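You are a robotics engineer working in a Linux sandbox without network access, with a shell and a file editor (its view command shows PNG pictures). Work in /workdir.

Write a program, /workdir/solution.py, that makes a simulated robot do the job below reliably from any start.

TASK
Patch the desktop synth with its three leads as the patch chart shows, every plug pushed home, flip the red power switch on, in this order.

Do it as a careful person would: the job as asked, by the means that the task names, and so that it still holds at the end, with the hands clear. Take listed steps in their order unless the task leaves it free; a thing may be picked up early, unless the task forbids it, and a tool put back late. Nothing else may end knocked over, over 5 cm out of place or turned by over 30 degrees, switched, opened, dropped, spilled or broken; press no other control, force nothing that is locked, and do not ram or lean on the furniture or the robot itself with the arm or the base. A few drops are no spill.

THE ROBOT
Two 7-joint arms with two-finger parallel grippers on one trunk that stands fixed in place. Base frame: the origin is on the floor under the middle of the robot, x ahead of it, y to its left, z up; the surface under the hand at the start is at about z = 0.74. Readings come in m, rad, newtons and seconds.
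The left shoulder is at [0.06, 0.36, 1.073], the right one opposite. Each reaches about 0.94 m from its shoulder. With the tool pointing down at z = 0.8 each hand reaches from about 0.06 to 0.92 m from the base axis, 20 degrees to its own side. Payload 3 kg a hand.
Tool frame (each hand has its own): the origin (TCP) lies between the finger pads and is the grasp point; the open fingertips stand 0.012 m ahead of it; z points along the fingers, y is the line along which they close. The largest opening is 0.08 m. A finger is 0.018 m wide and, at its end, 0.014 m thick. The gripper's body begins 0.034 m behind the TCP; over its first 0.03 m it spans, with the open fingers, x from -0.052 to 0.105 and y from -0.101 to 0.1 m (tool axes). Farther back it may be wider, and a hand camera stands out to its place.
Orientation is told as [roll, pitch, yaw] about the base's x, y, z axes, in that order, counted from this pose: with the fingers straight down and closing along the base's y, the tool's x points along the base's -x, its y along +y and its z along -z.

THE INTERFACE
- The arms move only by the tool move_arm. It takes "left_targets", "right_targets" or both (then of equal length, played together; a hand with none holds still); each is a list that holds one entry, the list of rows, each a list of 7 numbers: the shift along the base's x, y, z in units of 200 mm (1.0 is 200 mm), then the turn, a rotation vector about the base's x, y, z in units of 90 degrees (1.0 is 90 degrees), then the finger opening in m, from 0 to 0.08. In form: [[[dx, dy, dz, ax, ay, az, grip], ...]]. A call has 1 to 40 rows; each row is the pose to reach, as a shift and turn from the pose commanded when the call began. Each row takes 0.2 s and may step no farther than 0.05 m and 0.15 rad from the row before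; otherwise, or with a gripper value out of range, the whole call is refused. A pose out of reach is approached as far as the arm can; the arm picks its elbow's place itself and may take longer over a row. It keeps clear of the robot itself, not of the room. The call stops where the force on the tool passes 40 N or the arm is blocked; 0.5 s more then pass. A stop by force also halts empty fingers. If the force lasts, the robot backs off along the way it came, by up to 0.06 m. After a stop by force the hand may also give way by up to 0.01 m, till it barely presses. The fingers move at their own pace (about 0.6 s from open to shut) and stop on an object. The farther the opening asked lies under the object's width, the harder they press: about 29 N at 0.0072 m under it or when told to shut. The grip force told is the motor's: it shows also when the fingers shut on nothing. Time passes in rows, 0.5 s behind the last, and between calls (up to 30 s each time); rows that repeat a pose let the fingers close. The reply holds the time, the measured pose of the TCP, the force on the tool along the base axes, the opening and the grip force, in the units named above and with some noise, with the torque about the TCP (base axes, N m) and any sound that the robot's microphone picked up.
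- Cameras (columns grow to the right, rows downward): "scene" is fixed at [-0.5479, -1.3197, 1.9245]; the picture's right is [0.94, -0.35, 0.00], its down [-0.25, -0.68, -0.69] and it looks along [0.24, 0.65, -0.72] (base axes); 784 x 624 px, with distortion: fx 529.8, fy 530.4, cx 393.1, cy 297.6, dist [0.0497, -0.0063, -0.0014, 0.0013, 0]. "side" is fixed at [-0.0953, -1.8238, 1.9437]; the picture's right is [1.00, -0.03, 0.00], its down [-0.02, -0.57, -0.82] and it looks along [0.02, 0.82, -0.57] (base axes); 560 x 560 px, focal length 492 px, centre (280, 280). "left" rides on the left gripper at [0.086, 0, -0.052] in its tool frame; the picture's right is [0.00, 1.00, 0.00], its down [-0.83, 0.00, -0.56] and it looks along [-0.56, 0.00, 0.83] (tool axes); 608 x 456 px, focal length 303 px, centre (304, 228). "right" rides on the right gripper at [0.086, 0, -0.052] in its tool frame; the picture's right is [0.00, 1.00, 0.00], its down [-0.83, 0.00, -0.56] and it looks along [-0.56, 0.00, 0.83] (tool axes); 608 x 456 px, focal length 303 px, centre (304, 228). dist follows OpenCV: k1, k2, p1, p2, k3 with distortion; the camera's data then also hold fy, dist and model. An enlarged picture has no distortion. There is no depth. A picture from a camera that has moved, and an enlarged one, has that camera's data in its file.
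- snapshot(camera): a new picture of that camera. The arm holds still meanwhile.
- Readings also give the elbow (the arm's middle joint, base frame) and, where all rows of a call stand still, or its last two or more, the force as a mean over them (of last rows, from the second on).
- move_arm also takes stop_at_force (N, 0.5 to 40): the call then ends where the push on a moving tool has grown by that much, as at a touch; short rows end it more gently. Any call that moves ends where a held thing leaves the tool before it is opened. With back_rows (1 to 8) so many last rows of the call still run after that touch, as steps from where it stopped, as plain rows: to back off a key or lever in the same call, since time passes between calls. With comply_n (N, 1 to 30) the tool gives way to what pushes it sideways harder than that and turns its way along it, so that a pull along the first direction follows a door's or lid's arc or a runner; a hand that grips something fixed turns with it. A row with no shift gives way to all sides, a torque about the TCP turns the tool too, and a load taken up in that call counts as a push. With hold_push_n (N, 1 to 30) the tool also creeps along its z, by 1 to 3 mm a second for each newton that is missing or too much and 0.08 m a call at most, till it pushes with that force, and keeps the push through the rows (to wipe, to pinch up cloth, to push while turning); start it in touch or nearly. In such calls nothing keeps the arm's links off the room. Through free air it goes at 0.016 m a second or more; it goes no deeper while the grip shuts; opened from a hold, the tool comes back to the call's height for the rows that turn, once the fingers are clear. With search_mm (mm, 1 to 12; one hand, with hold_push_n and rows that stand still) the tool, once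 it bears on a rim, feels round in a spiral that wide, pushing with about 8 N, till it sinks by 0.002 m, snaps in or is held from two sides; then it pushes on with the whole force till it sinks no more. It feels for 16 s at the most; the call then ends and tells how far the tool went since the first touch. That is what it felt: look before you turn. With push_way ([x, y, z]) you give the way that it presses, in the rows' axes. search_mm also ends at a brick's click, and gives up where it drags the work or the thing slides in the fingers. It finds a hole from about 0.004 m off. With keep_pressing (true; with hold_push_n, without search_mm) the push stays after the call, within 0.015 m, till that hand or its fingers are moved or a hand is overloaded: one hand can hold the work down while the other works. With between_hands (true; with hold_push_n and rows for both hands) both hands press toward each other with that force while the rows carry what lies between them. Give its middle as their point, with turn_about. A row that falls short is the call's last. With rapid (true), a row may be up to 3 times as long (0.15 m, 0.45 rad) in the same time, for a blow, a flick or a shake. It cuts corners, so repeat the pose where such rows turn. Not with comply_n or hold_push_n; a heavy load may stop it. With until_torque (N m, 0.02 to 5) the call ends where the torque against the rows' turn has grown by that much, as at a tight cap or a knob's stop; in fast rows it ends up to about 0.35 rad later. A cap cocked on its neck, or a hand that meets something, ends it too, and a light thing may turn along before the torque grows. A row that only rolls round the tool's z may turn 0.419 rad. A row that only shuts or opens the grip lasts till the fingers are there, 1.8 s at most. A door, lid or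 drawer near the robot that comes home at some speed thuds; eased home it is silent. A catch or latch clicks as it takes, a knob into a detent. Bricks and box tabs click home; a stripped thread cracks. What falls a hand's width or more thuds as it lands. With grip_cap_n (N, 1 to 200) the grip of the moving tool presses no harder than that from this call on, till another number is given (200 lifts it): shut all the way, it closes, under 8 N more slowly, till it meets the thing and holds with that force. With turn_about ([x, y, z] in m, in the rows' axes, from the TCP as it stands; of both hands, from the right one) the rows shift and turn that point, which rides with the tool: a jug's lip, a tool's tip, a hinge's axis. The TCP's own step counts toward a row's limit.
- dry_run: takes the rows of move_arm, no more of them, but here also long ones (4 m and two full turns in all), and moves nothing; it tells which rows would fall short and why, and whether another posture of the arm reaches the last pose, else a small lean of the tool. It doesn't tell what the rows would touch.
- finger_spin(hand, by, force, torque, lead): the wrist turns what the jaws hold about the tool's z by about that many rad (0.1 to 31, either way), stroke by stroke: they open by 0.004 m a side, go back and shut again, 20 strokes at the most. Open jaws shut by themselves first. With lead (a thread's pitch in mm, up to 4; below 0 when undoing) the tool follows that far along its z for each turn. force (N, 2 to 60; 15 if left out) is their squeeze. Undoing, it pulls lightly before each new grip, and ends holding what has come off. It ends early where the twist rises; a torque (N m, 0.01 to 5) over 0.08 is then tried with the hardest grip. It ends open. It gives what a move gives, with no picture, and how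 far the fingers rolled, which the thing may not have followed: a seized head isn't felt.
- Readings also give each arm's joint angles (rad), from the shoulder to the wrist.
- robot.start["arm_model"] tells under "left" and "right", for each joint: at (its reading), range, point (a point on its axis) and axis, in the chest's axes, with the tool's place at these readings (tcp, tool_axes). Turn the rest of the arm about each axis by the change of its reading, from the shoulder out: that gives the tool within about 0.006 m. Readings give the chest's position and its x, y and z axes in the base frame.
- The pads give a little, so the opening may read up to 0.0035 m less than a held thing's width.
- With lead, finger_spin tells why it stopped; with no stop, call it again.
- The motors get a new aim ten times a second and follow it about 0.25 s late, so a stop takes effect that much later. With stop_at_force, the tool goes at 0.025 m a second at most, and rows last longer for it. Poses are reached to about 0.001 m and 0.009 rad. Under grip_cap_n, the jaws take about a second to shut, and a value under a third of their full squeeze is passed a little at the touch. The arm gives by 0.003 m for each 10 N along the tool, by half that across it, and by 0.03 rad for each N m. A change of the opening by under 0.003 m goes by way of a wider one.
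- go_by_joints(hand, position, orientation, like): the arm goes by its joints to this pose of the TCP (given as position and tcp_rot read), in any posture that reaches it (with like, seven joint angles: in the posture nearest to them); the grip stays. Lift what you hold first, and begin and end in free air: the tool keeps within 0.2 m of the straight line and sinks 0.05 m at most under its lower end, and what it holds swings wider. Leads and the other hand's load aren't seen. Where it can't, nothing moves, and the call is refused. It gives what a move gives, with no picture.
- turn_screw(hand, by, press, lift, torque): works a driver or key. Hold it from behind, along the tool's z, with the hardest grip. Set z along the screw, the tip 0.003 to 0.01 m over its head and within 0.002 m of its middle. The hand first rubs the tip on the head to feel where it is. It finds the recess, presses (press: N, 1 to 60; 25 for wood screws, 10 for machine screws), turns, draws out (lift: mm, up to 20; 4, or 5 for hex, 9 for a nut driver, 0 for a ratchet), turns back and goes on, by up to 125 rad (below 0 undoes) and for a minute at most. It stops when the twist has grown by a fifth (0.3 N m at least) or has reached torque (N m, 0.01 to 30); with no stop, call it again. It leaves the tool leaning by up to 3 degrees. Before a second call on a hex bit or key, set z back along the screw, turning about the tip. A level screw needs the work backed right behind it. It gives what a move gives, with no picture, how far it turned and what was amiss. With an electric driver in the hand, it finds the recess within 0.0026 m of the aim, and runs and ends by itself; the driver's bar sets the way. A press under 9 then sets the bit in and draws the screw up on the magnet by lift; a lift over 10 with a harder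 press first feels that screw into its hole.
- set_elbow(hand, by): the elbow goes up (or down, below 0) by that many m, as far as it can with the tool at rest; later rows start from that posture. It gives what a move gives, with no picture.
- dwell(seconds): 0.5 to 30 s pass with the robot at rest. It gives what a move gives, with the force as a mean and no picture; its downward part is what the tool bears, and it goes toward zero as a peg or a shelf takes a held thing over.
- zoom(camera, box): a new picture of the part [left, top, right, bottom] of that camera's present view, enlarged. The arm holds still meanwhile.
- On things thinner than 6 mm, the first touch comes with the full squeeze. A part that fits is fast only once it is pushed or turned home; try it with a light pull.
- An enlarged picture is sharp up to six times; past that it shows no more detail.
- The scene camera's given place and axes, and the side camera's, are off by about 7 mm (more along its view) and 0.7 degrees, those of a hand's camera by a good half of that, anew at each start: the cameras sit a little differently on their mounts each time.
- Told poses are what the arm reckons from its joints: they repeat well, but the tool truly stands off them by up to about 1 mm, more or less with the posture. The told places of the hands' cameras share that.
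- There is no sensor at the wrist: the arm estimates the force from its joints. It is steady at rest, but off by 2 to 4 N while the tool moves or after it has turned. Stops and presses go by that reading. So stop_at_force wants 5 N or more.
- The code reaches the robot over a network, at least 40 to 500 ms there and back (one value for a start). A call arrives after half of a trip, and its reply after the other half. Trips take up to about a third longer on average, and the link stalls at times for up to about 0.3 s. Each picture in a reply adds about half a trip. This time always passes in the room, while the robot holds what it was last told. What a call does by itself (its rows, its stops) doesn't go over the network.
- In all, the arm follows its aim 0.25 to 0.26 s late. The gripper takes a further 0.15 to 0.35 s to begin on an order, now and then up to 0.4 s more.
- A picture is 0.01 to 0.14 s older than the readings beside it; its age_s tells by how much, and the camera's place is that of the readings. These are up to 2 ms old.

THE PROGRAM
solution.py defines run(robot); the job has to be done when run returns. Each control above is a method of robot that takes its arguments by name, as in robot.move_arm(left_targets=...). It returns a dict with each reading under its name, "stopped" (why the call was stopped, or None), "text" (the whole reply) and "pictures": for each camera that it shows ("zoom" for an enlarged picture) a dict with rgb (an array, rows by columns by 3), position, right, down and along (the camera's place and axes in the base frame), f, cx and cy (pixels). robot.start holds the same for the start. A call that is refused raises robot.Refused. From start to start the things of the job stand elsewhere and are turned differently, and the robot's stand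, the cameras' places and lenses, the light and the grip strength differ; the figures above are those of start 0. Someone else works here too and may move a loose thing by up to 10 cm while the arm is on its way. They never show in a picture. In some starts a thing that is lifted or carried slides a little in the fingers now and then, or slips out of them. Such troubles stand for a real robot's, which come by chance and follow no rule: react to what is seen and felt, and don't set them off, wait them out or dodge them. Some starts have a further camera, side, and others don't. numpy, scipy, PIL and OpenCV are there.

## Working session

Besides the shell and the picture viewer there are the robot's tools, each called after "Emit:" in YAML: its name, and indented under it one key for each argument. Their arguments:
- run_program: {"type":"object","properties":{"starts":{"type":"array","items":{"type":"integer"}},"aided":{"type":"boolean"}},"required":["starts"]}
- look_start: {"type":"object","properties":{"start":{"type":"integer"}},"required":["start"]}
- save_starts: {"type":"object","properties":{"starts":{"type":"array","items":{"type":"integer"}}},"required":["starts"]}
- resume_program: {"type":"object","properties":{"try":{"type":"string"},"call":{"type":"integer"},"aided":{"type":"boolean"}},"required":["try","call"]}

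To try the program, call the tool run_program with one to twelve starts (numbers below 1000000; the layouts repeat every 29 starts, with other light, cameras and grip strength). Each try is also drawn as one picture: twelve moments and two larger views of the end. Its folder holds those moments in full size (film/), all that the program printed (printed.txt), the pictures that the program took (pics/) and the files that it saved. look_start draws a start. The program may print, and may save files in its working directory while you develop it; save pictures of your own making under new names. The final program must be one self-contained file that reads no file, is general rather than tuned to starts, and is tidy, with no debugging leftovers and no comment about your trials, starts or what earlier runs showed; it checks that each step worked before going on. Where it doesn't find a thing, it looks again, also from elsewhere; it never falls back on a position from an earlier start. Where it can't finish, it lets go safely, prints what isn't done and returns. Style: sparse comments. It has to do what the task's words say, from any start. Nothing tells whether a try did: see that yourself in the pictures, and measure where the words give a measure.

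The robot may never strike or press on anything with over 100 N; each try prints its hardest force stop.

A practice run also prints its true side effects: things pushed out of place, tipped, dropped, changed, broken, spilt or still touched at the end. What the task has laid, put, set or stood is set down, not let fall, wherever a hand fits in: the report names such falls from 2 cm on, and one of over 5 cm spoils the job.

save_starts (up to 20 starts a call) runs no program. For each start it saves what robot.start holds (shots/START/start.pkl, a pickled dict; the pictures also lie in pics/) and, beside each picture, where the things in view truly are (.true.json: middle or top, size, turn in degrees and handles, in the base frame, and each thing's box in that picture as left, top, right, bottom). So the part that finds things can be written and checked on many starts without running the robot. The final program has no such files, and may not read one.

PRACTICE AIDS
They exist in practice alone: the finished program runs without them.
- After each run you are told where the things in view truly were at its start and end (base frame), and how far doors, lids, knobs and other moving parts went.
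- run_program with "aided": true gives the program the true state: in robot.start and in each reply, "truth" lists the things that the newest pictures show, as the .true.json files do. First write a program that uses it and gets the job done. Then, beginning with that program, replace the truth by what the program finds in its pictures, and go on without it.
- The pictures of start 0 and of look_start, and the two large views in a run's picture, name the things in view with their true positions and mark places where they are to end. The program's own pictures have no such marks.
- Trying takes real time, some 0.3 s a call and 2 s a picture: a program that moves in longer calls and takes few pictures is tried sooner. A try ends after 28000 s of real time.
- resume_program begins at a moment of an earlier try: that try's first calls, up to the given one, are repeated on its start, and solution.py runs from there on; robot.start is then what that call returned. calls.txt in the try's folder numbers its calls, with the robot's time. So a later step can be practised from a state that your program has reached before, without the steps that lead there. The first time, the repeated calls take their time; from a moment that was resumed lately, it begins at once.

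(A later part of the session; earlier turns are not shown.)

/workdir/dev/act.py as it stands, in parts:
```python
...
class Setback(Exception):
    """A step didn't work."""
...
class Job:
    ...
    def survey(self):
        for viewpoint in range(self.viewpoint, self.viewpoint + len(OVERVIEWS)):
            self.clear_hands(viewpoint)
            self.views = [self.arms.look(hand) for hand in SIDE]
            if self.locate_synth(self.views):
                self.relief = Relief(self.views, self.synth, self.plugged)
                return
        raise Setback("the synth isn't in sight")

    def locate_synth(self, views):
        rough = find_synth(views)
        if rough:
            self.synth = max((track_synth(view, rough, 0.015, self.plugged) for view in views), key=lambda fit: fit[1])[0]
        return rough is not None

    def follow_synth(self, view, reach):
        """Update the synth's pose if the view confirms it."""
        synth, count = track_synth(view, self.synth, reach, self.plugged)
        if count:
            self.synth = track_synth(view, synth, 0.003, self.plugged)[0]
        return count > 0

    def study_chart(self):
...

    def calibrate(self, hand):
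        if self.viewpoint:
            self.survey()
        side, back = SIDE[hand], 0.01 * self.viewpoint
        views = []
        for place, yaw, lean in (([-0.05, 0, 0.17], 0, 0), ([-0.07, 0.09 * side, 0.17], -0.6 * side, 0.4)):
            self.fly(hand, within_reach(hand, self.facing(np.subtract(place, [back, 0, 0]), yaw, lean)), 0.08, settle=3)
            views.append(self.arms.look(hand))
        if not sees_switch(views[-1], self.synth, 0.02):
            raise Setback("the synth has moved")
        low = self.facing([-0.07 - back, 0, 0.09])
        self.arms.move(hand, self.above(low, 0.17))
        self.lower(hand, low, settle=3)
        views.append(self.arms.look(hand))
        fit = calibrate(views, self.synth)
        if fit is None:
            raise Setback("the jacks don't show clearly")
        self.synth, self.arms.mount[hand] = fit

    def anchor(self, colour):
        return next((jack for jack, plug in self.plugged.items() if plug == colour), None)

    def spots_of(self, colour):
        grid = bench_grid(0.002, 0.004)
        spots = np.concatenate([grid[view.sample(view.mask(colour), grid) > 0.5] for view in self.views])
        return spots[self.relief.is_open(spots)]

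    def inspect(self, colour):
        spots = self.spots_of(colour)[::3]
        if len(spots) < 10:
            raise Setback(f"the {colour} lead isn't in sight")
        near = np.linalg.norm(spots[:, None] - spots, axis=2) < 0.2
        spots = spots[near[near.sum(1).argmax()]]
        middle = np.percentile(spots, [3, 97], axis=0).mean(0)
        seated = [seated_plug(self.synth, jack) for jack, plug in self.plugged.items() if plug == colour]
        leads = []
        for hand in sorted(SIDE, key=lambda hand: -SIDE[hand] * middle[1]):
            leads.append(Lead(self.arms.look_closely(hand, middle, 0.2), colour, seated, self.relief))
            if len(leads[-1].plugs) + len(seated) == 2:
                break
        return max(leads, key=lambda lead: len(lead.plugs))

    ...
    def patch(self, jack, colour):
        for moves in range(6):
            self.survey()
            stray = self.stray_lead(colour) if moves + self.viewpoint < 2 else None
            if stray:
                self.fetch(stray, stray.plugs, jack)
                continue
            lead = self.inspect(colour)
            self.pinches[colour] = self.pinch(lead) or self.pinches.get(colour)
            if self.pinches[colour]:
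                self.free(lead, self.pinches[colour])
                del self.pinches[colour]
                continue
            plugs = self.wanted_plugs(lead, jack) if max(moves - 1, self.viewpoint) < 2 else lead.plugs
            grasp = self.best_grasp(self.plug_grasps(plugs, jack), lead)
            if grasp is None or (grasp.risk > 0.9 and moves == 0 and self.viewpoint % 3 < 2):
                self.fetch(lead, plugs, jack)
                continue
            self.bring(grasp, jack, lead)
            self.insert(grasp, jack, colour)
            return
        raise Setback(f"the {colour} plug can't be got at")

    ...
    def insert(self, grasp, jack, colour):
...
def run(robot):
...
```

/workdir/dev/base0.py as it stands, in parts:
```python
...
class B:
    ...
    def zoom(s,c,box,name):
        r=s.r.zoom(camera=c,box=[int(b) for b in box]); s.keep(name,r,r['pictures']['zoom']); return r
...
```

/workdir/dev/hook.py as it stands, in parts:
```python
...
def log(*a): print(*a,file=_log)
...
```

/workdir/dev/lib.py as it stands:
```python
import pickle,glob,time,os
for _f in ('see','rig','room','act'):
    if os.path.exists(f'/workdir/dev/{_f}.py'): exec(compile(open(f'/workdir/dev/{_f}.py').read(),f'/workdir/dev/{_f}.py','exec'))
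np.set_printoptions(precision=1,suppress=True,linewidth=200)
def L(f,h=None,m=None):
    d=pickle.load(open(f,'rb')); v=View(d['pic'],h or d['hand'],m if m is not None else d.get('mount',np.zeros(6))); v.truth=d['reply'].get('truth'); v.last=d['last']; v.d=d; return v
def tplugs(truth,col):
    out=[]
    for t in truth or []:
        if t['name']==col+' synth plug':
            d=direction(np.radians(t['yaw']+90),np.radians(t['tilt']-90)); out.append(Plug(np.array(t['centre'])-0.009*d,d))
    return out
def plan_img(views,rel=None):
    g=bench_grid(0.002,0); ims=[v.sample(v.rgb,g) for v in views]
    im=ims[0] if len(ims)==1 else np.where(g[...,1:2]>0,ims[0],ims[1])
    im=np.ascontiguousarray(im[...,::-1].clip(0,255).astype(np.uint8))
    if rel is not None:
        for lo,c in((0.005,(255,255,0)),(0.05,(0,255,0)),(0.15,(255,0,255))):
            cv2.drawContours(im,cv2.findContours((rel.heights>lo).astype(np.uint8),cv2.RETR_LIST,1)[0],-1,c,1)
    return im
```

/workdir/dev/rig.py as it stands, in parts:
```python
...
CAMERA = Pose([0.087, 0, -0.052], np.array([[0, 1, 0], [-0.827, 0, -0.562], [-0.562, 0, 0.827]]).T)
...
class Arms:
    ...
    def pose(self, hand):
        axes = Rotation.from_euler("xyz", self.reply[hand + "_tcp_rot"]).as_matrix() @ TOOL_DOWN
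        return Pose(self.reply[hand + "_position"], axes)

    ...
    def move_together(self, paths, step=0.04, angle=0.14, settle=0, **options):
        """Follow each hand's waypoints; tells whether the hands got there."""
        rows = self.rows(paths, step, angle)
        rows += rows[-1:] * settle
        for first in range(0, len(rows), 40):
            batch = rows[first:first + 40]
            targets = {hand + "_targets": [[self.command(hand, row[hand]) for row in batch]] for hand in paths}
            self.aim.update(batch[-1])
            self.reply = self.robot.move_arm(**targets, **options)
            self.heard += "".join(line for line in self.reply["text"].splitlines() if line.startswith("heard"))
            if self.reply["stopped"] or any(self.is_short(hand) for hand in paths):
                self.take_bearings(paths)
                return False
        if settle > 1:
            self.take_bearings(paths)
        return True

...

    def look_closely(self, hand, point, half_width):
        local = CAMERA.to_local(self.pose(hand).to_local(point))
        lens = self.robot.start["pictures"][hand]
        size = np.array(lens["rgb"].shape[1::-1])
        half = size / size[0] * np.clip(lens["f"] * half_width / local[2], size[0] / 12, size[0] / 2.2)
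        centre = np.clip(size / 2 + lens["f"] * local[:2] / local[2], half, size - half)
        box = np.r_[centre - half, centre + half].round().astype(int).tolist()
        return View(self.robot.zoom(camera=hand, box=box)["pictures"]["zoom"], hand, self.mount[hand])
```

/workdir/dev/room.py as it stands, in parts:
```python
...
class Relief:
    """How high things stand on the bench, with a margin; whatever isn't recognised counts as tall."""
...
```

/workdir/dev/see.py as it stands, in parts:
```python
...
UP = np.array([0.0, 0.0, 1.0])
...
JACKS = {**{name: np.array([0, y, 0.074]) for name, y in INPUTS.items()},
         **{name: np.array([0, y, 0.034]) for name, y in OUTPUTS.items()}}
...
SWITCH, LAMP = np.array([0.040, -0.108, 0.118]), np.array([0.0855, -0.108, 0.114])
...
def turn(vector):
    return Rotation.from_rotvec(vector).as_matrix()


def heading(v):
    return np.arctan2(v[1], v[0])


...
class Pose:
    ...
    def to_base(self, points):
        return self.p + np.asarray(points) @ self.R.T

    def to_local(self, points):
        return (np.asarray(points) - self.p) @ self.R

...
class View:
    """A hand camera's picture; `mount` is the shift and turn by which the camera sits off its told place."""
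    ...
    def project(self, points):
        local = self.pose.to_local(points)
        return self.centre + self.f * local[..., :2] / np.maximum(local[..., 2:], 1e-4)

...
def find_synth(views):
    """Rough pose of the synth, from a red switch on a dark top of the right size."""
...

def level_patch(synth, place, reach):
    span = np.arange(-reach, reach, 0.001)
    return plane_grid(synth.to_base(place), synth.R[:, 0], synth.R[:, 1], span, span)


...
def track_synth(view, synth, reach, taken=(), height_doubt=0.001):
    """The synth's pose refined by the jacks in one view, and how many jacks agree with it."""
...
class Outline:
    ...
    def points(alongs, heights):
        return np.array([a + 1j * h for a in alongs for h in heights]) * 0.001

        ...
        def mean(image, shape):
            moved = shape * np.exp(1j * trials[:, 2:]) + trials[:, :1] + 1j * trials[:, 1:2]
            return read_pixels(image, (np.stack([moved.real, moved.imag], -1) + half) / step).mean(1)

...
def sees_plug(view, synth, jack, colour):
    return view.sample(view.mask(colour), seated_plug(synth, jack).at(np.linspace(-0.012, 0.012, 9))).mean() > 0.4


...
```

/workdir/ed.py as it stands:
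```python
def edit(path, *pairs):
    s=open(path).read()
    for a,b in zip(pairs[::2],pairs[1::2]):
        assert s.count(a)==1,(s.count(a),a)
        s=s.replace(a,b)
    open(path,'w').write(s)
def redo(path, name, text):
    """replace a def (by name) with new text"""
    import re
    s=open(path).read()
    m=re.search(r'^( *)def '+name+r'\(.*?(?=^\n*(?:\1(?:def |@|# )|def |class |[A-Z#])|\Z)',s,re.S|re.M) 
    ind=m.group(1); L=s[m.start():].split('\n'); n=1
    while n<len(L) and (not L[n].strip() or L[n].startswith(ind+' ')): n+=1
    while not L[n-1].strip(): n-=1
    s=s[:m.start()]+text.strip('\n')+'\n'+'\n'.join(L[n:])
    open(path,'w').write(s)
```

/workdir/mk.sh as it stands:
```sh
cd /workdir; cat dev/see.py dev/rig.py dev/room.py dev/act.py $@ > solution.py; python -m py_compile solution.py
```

```bash
cd /workdir && python - <<'E'
from ed import *
redo('dev/act.py','locate_synth','''
    def locate_synth(self, views):
        """Find the synth afresh; tells whether its jacks confirm that."""
        fits = []
        for guess in guess_synth(views):
            fits += [track_synth(view, guess, 0.015, self.plugged) for view in views]
            if max(count for _, count in fits) > 2:
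                break
        synth, count = max(fits, key=lambda fit: fit[1], default=(None, 0))
        if count:
            self.synth = synth
        return count > 0
''')
edit('dev/see.py','''def level_patch(''','''def guess_synth(views):
    """The rough pose, then others turned about the switch, as shadows can falsify its heading."""
    rough = find_synth(views)
    for angle in np.radians([0, 4, -4, 8, -8, 12, -12, 16, -16] if rough else []):
        axes = turn(UP * angle) @ rough.R
        yield Pose(rough.to_base(SWITCH) - axes @ SWITCH, axes)


def level_patch(''')
E
cat > dev/j2.py <<'E'
exec(open('dev/lib.py').read())
import re,sys
from multiprocessing import Pool
def one(run):
    out=[]; res=[]
    Ls=open(f'runs/{run}/log.txt').read().split('\n')
    for i,l in enumerate(Ls):
        m=re.match(r'(\d+) snapshot right survey',l)
        if not m: continue
        n=int(m[1]); v=[L(f'runs/{run}/p{k:03d}.pkl') for k in (n-1,n)]
        nx=[re.match(r'(\d+) \w+ \w+ (measure|check_lamp)',x) for x in Ls[i:]]; nx=[x for x in nx if x]
        if not nx: continue
        T=Pose(*L(f'runs/{run}/p{int(nx[0][1]):03d}.pkl').d['synth'])
        J=Job.__new__(Job); J.plugged=v[0].d['plugged']; J.synth=None
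        ok=J.locate_synth(v); r=find_synth(v)
        cnt=[track_synth(x,J.synth,0.015,J.plugged)[1] for x in v] if ok else None
        e=max(np.linalg.norm(J.synth.to_base(p)-T.to_base(p)) for p in JACKS.values())*1000 if ok else -1
        ry=np.degrees(heading(r.R[:,0])-heading(T.R[:,0])) if r else 99
        res.append(e)
        if not ok or (e>3 and n>5) or abs(ry)>3 or sum(cnt)<4: out.append(f'{run} {n} plugs{len(J.plugged)} ok={ok} err {e:.1f} roughyaw {ry:.1f} {cnt}')
    return out,res
with Pool(6) as P:
    R=P.map(one,sys.argv[1:])
for o,r in R:
    for x in o: print(x)
print(sum(len(r) for o,r in R))
E
nproc; time python dev/j2.py $(cd runs; ls -d 012_* 013_* 015_*)
```

```text
2
012_start13 159 plugs3 ok=False err -1.0 roughyaw 99.0 None
012_start13 199 plugs4 ok=False err -1.0 roughyaw 99.0 None
012_start13 241 plugs5 ok=False err -1.0 roughyaw 99.0 None
012_start13 282 plugs6 ok=False err -1.0 roughyaw 99.0 None
012_start13 285 plugs6 ok=True err 0.3 roughyaw 0.8 [3, 0]
012_start13 293 plugs6 ok=False err -1.0 roughyaw 99.0 None
012_start13 296 plugs6 ok=True err 0.0 roughyaw 0.8 [3, 0]
012_start7 193 plugs1 ok=True err 1.9 roughyaw 4.0 [6, 6]
012_start7 305 plugs3 ok=False err -1.0 roughyaw 99.0 None
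012_start7 353 plugs4 ok=False err -1.0 roughyaw 99.0 None
012_start7 412 plugs5 ok=False err -1.0 roughyaw 99.0 None
012_start7 452 plugs6 ok=False err -1.0 roughyaw 99.0 None
012_start7 455 plugs6 ok=True err 0.6 roughyaw 0.7 [2, 0]
012_start7 461 plugs6 ok=False err -1.0 roughyaw 99.0 None
012_start7 464 plugs6 ok=True err 0.0 roughyaw 0.7 [2, 0]
012_start8 96 plugs1 ok=True err 2.5 roughyaw 8.9 [6, 6]
012_start9 148 plugs2 ok=True err 3.4 roughyaw 0.1 [7, 7]
012_start9 189 plugs3 ok=True err 3.9 roughyaw 0.6 [6, 6]
012_start9 210 plugs3 ok=True err 3.9 roughyaw 0.6 [6, 6]
012_start9 231 plugs3 ok=True err 3.8 roughyaw 0.6 [6, 6]
012_start9 268 plugs4 ok=True err 3.4 roughyaw -0.1 [5, 5]
013_start36 99 plugs1 ok=True err 0.8 roughyaw 3.0 [6, 6]
013_start42 162 plugs3 ok=False err -1.0 roughyaw 99.0 None
013_start42 201 plugs4 ok=False err -1.0 roughyaw 99.0 None
013_start42 241 plugs5 ok=False err -1.0 roughyaw 99.0 None
013_start42 286 plugs6 ok=False err -1.0 roughyaw 99.0 None
013_start42 295 plugs6 ok=False err -1.0 roughyaw 99.0 None
015_start121 300 plugs6 ok=True err 0.4 roughyaw 0.2 [2, 0]
015_start121 317 plugs6 ok=True err 0.9 roughyaw 0.2 [2, 0]
015_start185 192 plugs3 ok=True err 1.9 roughyaw 5.6 [6, 6]
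015_start239 182 plugs3 ok=True err 1.8 roughyaw -3.0 [6, 6]
015_start239 202 plugs3 ok=True err 1.1 roughyaw -3.0 [6, 5]
015_start264 126 plugs2 ok=True err 2.1 roughyaw 5.7 [7, 5]
015_start264 174 plugs2 ok=True err 1.4 roughyaw 0.7 [3, 0]
015_start264 200 plugs2 ok=True err 1.4 roughyaw 0.7 [3, 0]
015_start58 247 plugs5 ok=True err 35.6 roughyaw -9.0 [3, 4]
015_start58 263 plugs5 ok=True err 35.4 roughyaw -9.0 [3, 4]
015_start58 279 plugs5 ok=True err 35.4 roughyaw -9.0 [3, 4]
015_start58 295 plugs5 ok=True err 35.4 roughyaw -9.0 [3, 4]
015_start58 311 plugs5 ok=True err 35.6 roughyaw -10.0 [3, 4]
015_start58 327 plugs5 ok=True err 35.6 roughyaw -9.0 [3, 4]
015_start58 344 plugs5 ok=True err 35.5 roughyaw -7.0 [4, 3]
015_start58 360 plugs5 ok=True err 35.5 roughyaw -8.0 [4, 3]
015_start58 376 plugs5 ok=True err 35.8 roughyaw 0.0 [4, 3]
015_start58 437 plugs5 ok=True err 0.6 roughyaw 1.0 [3, 0]
301
real	0m27.721s
user	0m52.932s
sys	0m1.047s
```

```bash
cd /workdir && cat > dev/j3.py <<'E'
exec(open('dev/lib.py').read())
import re,sys
from multiprocessing import Pool
def one(run):
    out=[]; N=0
    Ls=open(f'runs/{run}/log.txt').read().split('\n')
    for i,l in enumerate(Ls):
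        m=re.match(r'(\d+) snapshot right survey',l)
        if m: n=int(m[1])
        m=re.match(r'# (\d+) t\d+ inspect (\w+) -> \w+ (.*) cable',l)
        if not m: continue
        z=L(f'runs/{run}/p{int(m[1]):03d}.pkl'); N+=1
        J=Job.__new__(Job); J.plugged=z.d['plugged']; J.synth=Pose(*z.d['synth'])
        J.views=[L(f'runs/{run}/p{k:03d}.pkl') for k in (n-1,n)]; J.relief=Relief(J.views,J.synth,J.plugged)
        spots=J.spots_of(m[2])[::3]
        near=np.linalg.norm(spots[:,None]-spots,axis=2); k=(near<0.2).sum(1).argmax(); d=near[k]
        uv=z.project(spots); H,W=z.rgb.shape[:2]
        outside=~((uv>15)&(uv<[W-15,H-15])).all(1)
        if (d>0.2).sum()>0 or outside.sum()>3:
            far=spots[(d>0.2)|outside]
            out.append(f'{run[4:]} {m[1]} {m[2]} n{len(spots)} far{(d>0.2).sum()} out{outside.sum()} dmax{d.max():.2f} {(J.synth.to_local(np.median(far,0))*1000).round()[:2]} ext{np.ptp(spots,axis=0)[:2]*1000} {m[3]}')
    return out,N,z.rgb.shape
with Pool(6) as P:
    R=P.map(one,sys.argv[1:])
for o,r,s in R:
    for x in o: print(x)
print(sum(r for o,r,s in R),s)
E
time python dev/j3.py $(cd runs; ls -d 012_* 013_* 015_*) | tr -s ' ' | cut -c1-130 | tail -70
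```

```text
start38 209 yellow n285 far21 out21 dmax0.79 [ 121. -614.] ext[244. 934.] ['P[-244, 253, 6]148/0']
start38 245 yellow n281 far22 out22 dmax0.79 [ 123. -614.] ext[244. 932.] ['P[-244, 253, 7]148/0']
start38 246 purple n284 far11 out11 dmax0.73 [236. 394.] ext[526. 622.] ['P[-148, -275, 7]-70/0']
start38 285 yellow n286 far20 out20 dmax0.79 [ 121. -613.] ext[244. 932.] ['P[-244, 253, 7]148/0']
start41 60 yellow n421 far12 out12 dmax0.40 [ 35. -608.] ext[230. 372.] ['P[-42, -253, 6]13/0', 'P[-32, -293, 6]14/0']
start41 81 yellow n429 far15 out15 dmax0.51 [ 35. -608.] ext[312. 470.] ['P[-136, -168, 7]21/0', 'P[-112, -289, 6]-13/0']
start41 157 yellow n347 far12 out7 dmax0.71 [ 17. -601.] ext[216. 896.] ['P[-216, 252, 7]104/0']
start41 178 yellow n355 far12 out6 dmax0.71 [ -99. -169.] ext[216. 898.] ['P[-216, 252, 7]104/0']
start41 209 yellow n371 far20 out14 dmax0.71 [ 23. -601.] ext[216. 896.] ['P[-216, 252, 7]104/0']
start41 250 yellow n369 far16 out9 dmax0.71 [ 16. -599.] ext[216. 896.] ['P[-216, 253, 7]104/0']
start42 83 yellow n442 far47 out47 dmax0.62 [ -18. -776.] ext[204. 638.] ['P[-4, -226, 7]-10/0', 'P[3, -184, 7]-10/0']
start42 167 yellow n273 far7 out0 dmax0.21 [-224. 269.] ext[226. 212.] ['P[-221, 255, 7]100/0']
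start121 63 yellow n237 far33 out33 dmax0.49 [ 47. -621.] ext[200. 476.] ['P[19, -253, 7]-11/0', 'P[27, -211, 7]-11/1']
start121 174 yellow n424 far31 out31 dmax0.68 [ 80. -617.] ext[220. 850.] ['P[-219, 160, 6]98/0']
start121 212 yellow n376 far35 out35 dmax0.70 [ 80. -617.] ext[218. 874.] ['P[-223, 196, 6]105/0']
start121 253 yellow n360 far32 out32 dmax0.69 [ 81. -616.] ext[218. 874.] ['P[-223, 197, 6]105/0']
start155 59 yellow n403 far23 out23 dmax0.45 [ -63. -570.] ext[248. 418.] ['P[-94, -221, 7]-10/1', 'P[-87, -180, 7]-10/1']
start155 139 purple n263 far6 out0 dmax0.21 [-206. -306.] ext[240. 216.] ['P[-205, -291, 7]-94/0']
start155 140 yellow n399 far19 out19 dmax0.70 [ -67. -569.] ext[210. 802.] ['P[-168, 221, 6]77/-0']
start155 178 yellow n382 far20 out20 dmax0.69 [ -68. -568.] ext[206. 802.] ['P[-166, 221, 6]79/-0']
start155 179 purple n226 far3 out0 dmax0.20 [-206. -307.] ext[216. 214.] ['P[-205, -291, 7]-93/0']
start155 216 yellow n364 far18 out18 dmax0.69 [ -66. -569.] ext[206. 800.] ['P[-167, 221, 6]80/-0']
start185 24 green n342 far2 out2 dmax0.58 [329. 61.] ext[574. 184.] ['P[-150, 84, 7]60/-0', 'P[-113, 63, 7]60/0']
start185 63 yellow n331 far31 out31 dmax0.48 [ 53. -616.] ext[200. 448.] ['P[26, -254, 7]-5/0', 'P[30, -212, 7]-5/0']
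start185 173 yellow n419 far41 out55 dmax0.74 [ 112. -606.] ext[348. 882.] ['P[-273, 214, 6]124/0']
start185 194 yellow n436 far41 out56 dmax0.74 [ 113. -605.] ext[348. 880.] ['P[-270, 215, 6]123/0']
start185 262 yellow n417 far45 out60 dmax0.74 [ 108. -608.] ext[346. 880.] ['P[-272, 214, 6]122/-0']
start185 300 yellow n418 far43 out55 dmax0.74 [ 111. -610.] ext[346. 882.] ['P[-272, 215, 6]122/0']
start217 61 yellow n311 far28 out28 dmax0.50 [ -4. -634.] ext[200. 492.] ['P[-51, -248, 7]-14/0', 'P[-41, -207, 7]-14/0']
start217 135 yellow n337 far40 out55 dmax0.74 [ 16. -625.] ext[288. 906.] ['P[-285, 231, 7]124/-0']
start217 169 yellow n347 far26 out26 dmax0.73 [ 29. -633.] ext[216. 910.] ['P[-187, 240, 6]89/-0']
start217 205 yellow n326 far31 out31 dmax0.72 [ 31. -632.] ext[216. 908.] ['P[-186, 241, 7]89/0']
start239 61 yellow n407 far50 out50 dmax0.58 [-108. -735.] ext[202. 610.] ['P[51, -207, 7]-26/0', 'P[33, -245, 7]-26/0']
start239 81 yellow n433 far48 out48 dmax0.62 [-105. -736.] ext[298. 582.] ['P[-123, -165, 6]6/7', 'P[-126, -190, 6]-23/0']
start239 102 yellow n430 far44 out44 dmax0.66 [-107. -737.] ext[294. 630.] ['P[-122, -164, 7]-30/0', 'P[-114, -122, 7]6/6']
start239 184 yellow n423 far59 out59 dmax0.95 [ -88. -736.] ext[222. 938.] ['P[-148, 33, 6]-96/-0']
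start239 204 yellow n385 far65 out65 dmax0.90 [ -86. -736.] ext[266. 952.] ['P[-81, 165, 7]-35/0']
start239 239 yellow n392 far59 out59 dmax0.90 [ -90. -735.] ext[266. 952.] ['P[-80, 164, 6]-35/0']
start239 277 yellow n383 far57 out57 dmax0.89 [ -90. -736.] ext[262. 946.] ['P[-80, 164, 6]-35/0']
start264 58 yellow n286 far26 out26 dmax0.35 [ 73. -592.] ext[226. 370.] ['P[18, -283, 7]35/0', 'P[-6, -249, 7]35/1']
start264 79 yellow n218 far22 out22 dmax0.51 [ 71. -592.] ext[330. 478.] ['P[-89, -289, 6]-6/0', 'P[-123, -148, 6]41/0']
start264 148 purple n108 far17 out0 dmax0.22 [158. 238.] ext[222. 144.] ['P[-47, 332, 6]88/1', 'P[148, 232, 6]36/1']
start264 175 purple n90 far8 out0 dmax0.21 [-91. 362.] ext[250. 220.] ['P[-85, 349, 6]113/-0', 'P[150, 230, 6]38/0']
start264 201 purple n126 far4 out0 dmax0.20 [-45. 296.] ext[228. 214.] ['P[-153, 355, 7]80/0', 'P[41, 215, 7]15/0']
start264 245 purple n212 far9 out0 dmax0.21 [-165. -329.] ext[246. 214.] ['P[-169, -318, 7]-69/0']
start264 246 yellow n321 far30 out30 dmax0.73 [ 97. -590.] ext[274. 896.] ['P[-204, 260, 6]107/-0']
start264 277 yellow n309 far24 out24 dmax0.73 [ 95. -591.] ext[272. 896.] ['P[-203, 261, 7]107/-0']
start264 278 purple n198 far8 out0 dmax0.21 [-165. -329.] ext[238. 214.] ['P[-169, -318, 7]-69/0']
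start264 313 yellow n302 far29 out29 dmax0.74 [ 95. -589.] ext[272. 894.] ['P[-200, 263, 8]107/0']
start58 62 yellow n312 far19 out20 dmax0.44 [ 89. -599.] ext[268. 560.] ['P[4, -232, 7]5/0', 'P[7, -274, 7]5/0']
start58 102 purple n164 far20 out20 dmax0.46 [307. 254.] ext[462. 66.] ['P[27, 267, 7]7/0', 'P[31, 225, 7]7/0']
start58 175 yellow n319 far23 out47 dmax0.75 [-263. 226.] ext[402. 860.] ['P[-261, 223, 7]116/0']
start58 207 yellow n305 far33 out69 dmax0.74 [-248. 199.] ext[400. 860.] []
start58 249 yellow n308 far29 out69 dmax0.73 [-255. 220.] ext[400. 858.] []
start58 265 yellow n324 far23 out54 dmax0.69 [-290. 154.] ext[436. 786.] []
start58 281 yellow n345 far32 out61 dmax0.71 [-296. 164.] ext[446. 802.] []
start58 297 yellow n348 far27 out62 dmax0.71 [-294. 166.] ext[442. 804.] []
start58 313 yellow n314 far17 out60 dmax0.73 [-295. 195.] ext[438. 832.] []
start58 329 yellow n360 far21 out61 dmax0.70 [-298. 154.] ext[444. 788.] []
start58 346 yellow n217 far28 out83 dmax0.36 [-310. 196.] ext[478. 386.] []
start58 362 yellow n224 far23 out81 dmax0.50 [-310. 188.] ext[412. 666.] []
start58 377 yellow n186 far2 out48 dmax0.27 [-264. 257.] ext[358. 374.] ['P[-261, 253, 7]116/-0']
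start58 438 yellow n441 far10 out10 dmax0.64 [ 112. -553.] ext[326. 696.] ['P[-130, -17, 7]-44/-10']
start88 58 yellow n291 far16 out16 dmax0.43 [ -72. -591.] ext[200. 468.] ['P[-122, -145, 6]38/0', 'P[-96, -178, 6]38/0']
start88 138 purple n337 far16 out6 dmax0.22 [-236. -297.] ext[264. 214.] ['P[-233, -286, 6]-105/0']
start88 139 yellow n453 far19 out19 dmax0.71 [ -55. -592.] ext[204. 828.] ['P[-182, 205, 6]86/-0']
start88 174 yellow n450 far14 out14 dmax0.76 [ -54. -596.] ext[212. 862.] ['P[-164, 241, 6]80/0']
start88 175 purple n292 far13 out0 dmax0.21 [-230. -297.] ext[244. 212.] ['P[-233, -286, 7]-105/0']
start88 213 yellow n451 far12 out12 dmax0.68 [ -55. -595.] ext[214. 864.] ['P[-166, 242, 6]80/0']
269 (456, 608, 3)
real	0m31.938s
user	0m59.831s
sys	0m2.845s
```

```bash
cd /workdir && python - <<'E'
from ed import *
redo('dev/act.py','locate_synth','''
    def locate_synth(self, views):
        """Find the synth; tells whether its jacks or the seated plugs confirm the place."""
        unmoved = sum(sees_plug(view, self.synth, *plug) for view in views for plug in self.plugged.items()) > 7
        fits = [(self.synth, int(unmoved))]
        for guess in itertools.chain([self.synth] * int(unmoved), guess_synth(views)):
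            fits += [track_synth(view, guess, 0.015, self.plugged) for view in views]
            if max(count for _, count in fits) > 2:
                break
        self.synth, count = max(fits, key=lambda fit: fit[1])
        return count > 0
''')
edit('dev/act.py',
'''        near = np.linalg.norm(spots[:, None] - spots, axis=2) < 0.2
        spots = spots[near[near.sum(1).argmax()]]
        middle = np.percentile(spots, [3, 97], axis=0).mean(0)
''','''        near = np.linalg.norm(spots[:, None] - spots, axis=2) < 0.2
        middle = spots[near[near.sum(1).argmax()]].mean(0)
        spots = spots[np.linalg.norm(spots - middle, axis=1) < (0.42 if self.anchor(colour) else 0.3)]
''',
'''self.arms.look_closely(hand, middle, 0.2)''','''self.arms.look_closely(hand, spots, 0.2)''',
'''            lead = self.inspect(colour)
            self.pinches''','''            lead = self.inspect(colour)
            if not lead.plugs and self.viewpoint == 0:
                raise Setback(f"no {colour} plug is in sight")
            self.pinches''')
redo('dev/rig.py','look_closely','''
    def look_closely(self, hand, points, half_width):
        """An enlarged picture of at least this width that takes in all the points."""
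        local = CAMERA.to_local(self.pose(hand).to_local(np.reshape(points, (-1, 3))))
        lens = self.robot.start["pictures"][hand]
        size, scale = np.array(lens["rgb"].shape[1::-1]), lens["f"] / local[:, 2].mean()
        pixels = size / 2 + lens["f"] * local[:, :2] / local[:, 2:]
        share = max(scale * half_width / size[0], *(np.ptp(pixels, axis=0) / 2 + 0.045 * scale) / size)
        half = size * np.clip(share, 1 / 12, 0.48)
        centre = np.clip((pixels.min(0) + pixels.max(0)) / 2, half, size - half)
        box = np.r_[centre - half, centre + half].round().astype(int).tolist()
        return View(self.robot.zoom(camera=hand, box=box)["pictures"]["zoom"], hand, self.mount[hand])
''')
edit('dev/rig.py','''            if self.reply["stopped"] or any(''','''            if self.reply["stopped"] or "leant on" in self.reply["text"] or any(''')
E
sed -i 's/J.synth=None/J.synth=Pose(*v[0].d["synth"]) if v[0].d["synth"] else None; seen=[sum(sees_plug(x,S,*p) for x in v for p in J.plugged.items()) for S in ([J.synth]+[J.synth.shifted(d) for d in ([-.03,0,0],[-.06,0,0],[.03,0,0],[0,.01,0],[0,-.03,0])] if J.synth else [])]/; s/or sum(cnt)<4:/or sum(cnt)<4 or (len(J.plugged)>3 and (seen[0]<8 or max(seen[1:])>7)):/; s/{cnt}/{cnt} {np.array(seen)}/; s/ or abs(ry)>3//' dev/j2.py; python dev/j2.py $(cd runs; ls -d 012_* 013_* 015_*)
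```

```text
012_start13 159 plugs3 ok=False err -1.0 roughyaw 99.0 None [6 5 3 0 0 0]
012_start13 199 plugs4 ok=True err 0.6 roughyaw 99.0 [5, 5] [8 8 4 0 0 0]
012_start13 202 plugs4 ok=True err 0.8 roughyaw 0.8 [5, 2] [8 8 4 0 0 0]
012_start13 244 plugs5 ok=True err 0.3 roughyaw 0.9 [4, 2] [8 8 3 0 0 0]
012_start13 282 plugs6 ok=True err 0.9 roughyaw 99.0 [2, 2] [11  8  2  0  4  0]
012_start13 285 plugs6 ok=True err 0.2 roughyaw 0.8 [3, 0] [10  9  2  0  0  0]
012_start13 293 plugs6 ok=True err 0.8 roughyaw 99.0 [2, 2] [11 11  2  0  0  0]
012_start13 296 plugs6 ok=True err 0.1 roughyaw 0.8 [3, 0] [10  9  2  0  0  0]
012_start3 259 plugs4 ok=True err 2.1 roughyaw -1.5 [5, 5] [7 5 2 0 0 0]
012_start7 305 plugs3 ok=False err -1.0 roughyaw 99.0 None [6 2 0 0 2 0]
012_start7 353 plugs4 ok=False err -1.0 roughyaw 99.0 None [7 0 0 0 1 0]
012_start7 356 plugs4 ok=True err 0.8 roughyaw 0.9 [5, 2] [5 2 0 0 1 0]
012_start7 375 plugs4 ok=True err 0.8 roughyaw 0.9 [5, 2] [5 2 0 0 1 0]
012_start7 415 plugs5 ok=True err 1.5 roughyaw 1.1 [3, 2] [6 2 0 0 1 0]
012_start7 455 plugs6 ok=True err 1.3 roughyaw 0.7 [2, 0] [8 0 0 0 0 0]
012_start7 464 plugs6 ok=True err 0.9 roughyaw 0.7 [2, 0] [8 0 0 0 0 0]
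012_start8 282 plugs4 ok=True err 0.2 roughyaw -0.2 [5, 5] [7 3 1 0 0 0]
012_start9 148 plugs2 ok=True err 3.4 roughyaw 0.1 [7, 7] [4 0 0 0 1 0]
012_start9 189 plugs3 ok=True err 3.9 roughyaw 0.6 [6, 6] [6 0 1 0 1 0]
012_start9 210 plugs3 ok=True err 3.9 roughyaw 0.6 [6, 6] [6 0 0 0 0 0]
012_start9 231 plugs3 ok=True err 3.8 roughyaw 0.6 [6, 6] [6 0 1 0 0 0]
012_start9 268 plugs4 ok=True err 3.4 roughyaw -0.1 [5, 5] [8 0 0 0 4 0]
013_start31 283 plugs5 ok=True err 1.2 roughyaw 1.4 [3, 4] [10  9  3  0  0  0]
013_start31 319 plugs6 ok=True err 0.5 roughyaw 0.3 [2, 3] [12  9  2  0  0  0]
013_start31 326 plugs6 ok=True err 0.1 roughyaw 1.3 [2, 3] [12 10  2  0  0  0]
013_start36 300 plugs4 ok=True err 0.7 roughyaw -0.1 [5, 5] [7 3 0 0 4 0]
013_start37 220 plugs4 ok=True err 1.0 roughyaw 0.9 [5, 5] [7 7 1 0 0 0]
013_start38 244 plugs4 ok=True err 1.1 roughyaw 0.3 [5, 4] [7 0 0 0 1 0]
013_start41 285 plugs6 ok=True err 0.5 roughyaw -0.1 [2, 2] [11  8  1  0  0  0]
013_start41 298 plugs6 ok=True err 0.7 roughyaw -1.1 [2, 2] [11  8  2  0  0  0]
013_start42 162 plugs3 ok=False err -1.0 roughyaw 99.0 None [6 4 4 0 2 0]
013_start42 286 plugs6 ok=True err 0.5 roughyaw 99.0 [2, 2] [11  9  1  0  0  0]
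013_start42 295 plugs6 ok=True err 0.6 roughyaw 99.0 [2, 2] [11  9  1  0  0  0]
013_start42 298 plugs6 ok=True err 0.0 roughyaw -0.1 [3, 2] [10  8  2  0  0  0]
015_start121 211 plugs4 ok=True err 0.5 roughyaw 0.5 [5, 3] [7 0 0 0 4 0]
015_start121 300 plugs6 ok=True err 0.6 roughyaw 0.2 [2, 0] [10  0  0  0  5  0]
015_start121 317 plugs6 ok=True err 1.0 roughyaw 0.2 [2, 0] [10  0  0  0  6  0]
015_start155 177 plugs4 ok=True err 0.5 roughyaw 2.4 [5, 5] [7 4 1 0 0 0]
015_start185 232 plugs4 ok=True err 1.5 roughyaw 1.4 [5, 5] [7 3 1 0 0 0]
015_start185 238 plugs4 ok=True err 1.6 roughyaw 1.4 [5, 5] [7 4 1 0 0 0]
015_start185 261 plugs4 ok=True err 1.8 roughyaw 1.4 [5, 5] [7 3 2 0 0 0]
015_start217 168 plugs4 ok=True err 0.6 roughyaw 0.9 [5, 5] [7 4 0 0 0 0]
015_start239 238 plugs4 ok=True err 2.0 roughyaw -2.1 [5, 5] [7 0 0 0 1 0]
015_start264 174 plugs2 ok=True err 1.4 roughyaw 0.7 [3, 0] [4 1 1 0 0 0]
015_start264 200 plugs2 ok=True err 1.4 roughyaw 0.7 [3, 0] [4 1 1 0 0 0]
015_start264 276 plugs4 ok=True err 0.6 roughyaw -0.5 [5, 5] [7 3 2 0 0 0]
015_start58 205 plugs4 ok=True err 0.2 roughyaw 1.0 [5, 5] [7 7 3 0 0 0]
015_start58 247 plugs5 ok=True err 35.6 roughyaw -9.0 [3, 4] [8 8 2 0 0 0]
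015_start58 263 plugs5 ok=True err 35.4 roughyaw -9.0 [3, 4] [8 8 2 0 0 0]
015_start58 279 plugs5 ok=True err 35.3 roughyaw -9.0 [3, 4] [8 8 2 0 0 0]
015_start58 295 plugs5 ok=True err 35.5 roughyaw -9.0 [3, 4] [8 7 1 0 0 0]
015_start58 311 plugs5 ok=True err 35.4 roughyaw -10.0 [3, 4] [8 7 2 0 0 0]
015_start58 327 plugs5 ok=True err 35.5 roughyaw -9.0 [3, 4] [8 7 1 0 0 0]
015_start58 344 plugs5 ok=True err 35.7 roughyaw -7.0 [4, 3] [8 8 1 0 0 0]
015_start58 360 plugs5 ok=True err 35.6 roughyaw -8.0 [4, 3] [8 8 1 0 0 0]
015_start58 376 plugs5 ok=True err 35.8 roughyaw 0.0 [4, 3] [8 8 1 0 0 0]
015_start58 437 plugs5 ok=True err 0.6 roughyaw 1.0 [3, 0] [1 0 1 0 7 0]
015_start58 467 plugs6 ok=True err 0.1 roughyaw -0.1 [2, 2] [10 10  2  0  0  0]
015_start58 473 plugs6 ok=True err 0.0 roughyaw -0.1 [2, 2] [10 10  2  0  0  0]
015_start88 212 plugs5 ok=True err 0.8 roughyaw 2.0 [3, 4] [9 9 4 0 1 0]
015_start88 258 plugs6 ok=True err 0.5 roughyaw 2.0 [2, 3] [12  9  3  0  1  0]
301
```

```bash
cd /workdir && python - <<'E'
from ed import *
redo('dev/act.py','locate_synth','''
    def locate_synth(self, views):
        """Find the synth; tells whether its jacks confirm the place, in these views or in enlarged ones."""
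        guesses = list(guess_synth(views))
        if sum(sees_plug(view, self.synth, *plug) for view in views for plug in self.plugged.items()) > 5:
            guesses.insert(0, self.synth)
        if not guesses:
            return False
        panel = guesses[0].to_base(list(JACKS.values()))
        synth = confirm_guess(views, guesses, self.plugged) or confirm_guess(
            [self.arms.look_closely(view.hand, panel, 0.18) for view in views], guesses, self.plugged)
        self.synth = synth or self.synth
        return synth is not None
''')
edit('dev/see.py','''def calibrate(''','''def confirm_guess(views, guesses, taken):
    """The synth's pose from the first guess that enough jacks agree with, or None."""
    fits = [(None, 0)]
    for guess in guesses:
        fits += [track_synth(view, guess, 0.015, taken) for view in views]
        if max(count for _, count in fits) > 2:
            break
    return max(fits, key=lambda fit: fit[1])[0]


def calibrate(''')
E
sh mk.sh dev/hook.py; cp dev/act.py dev/act_018.py
```

```text
(no output)
```

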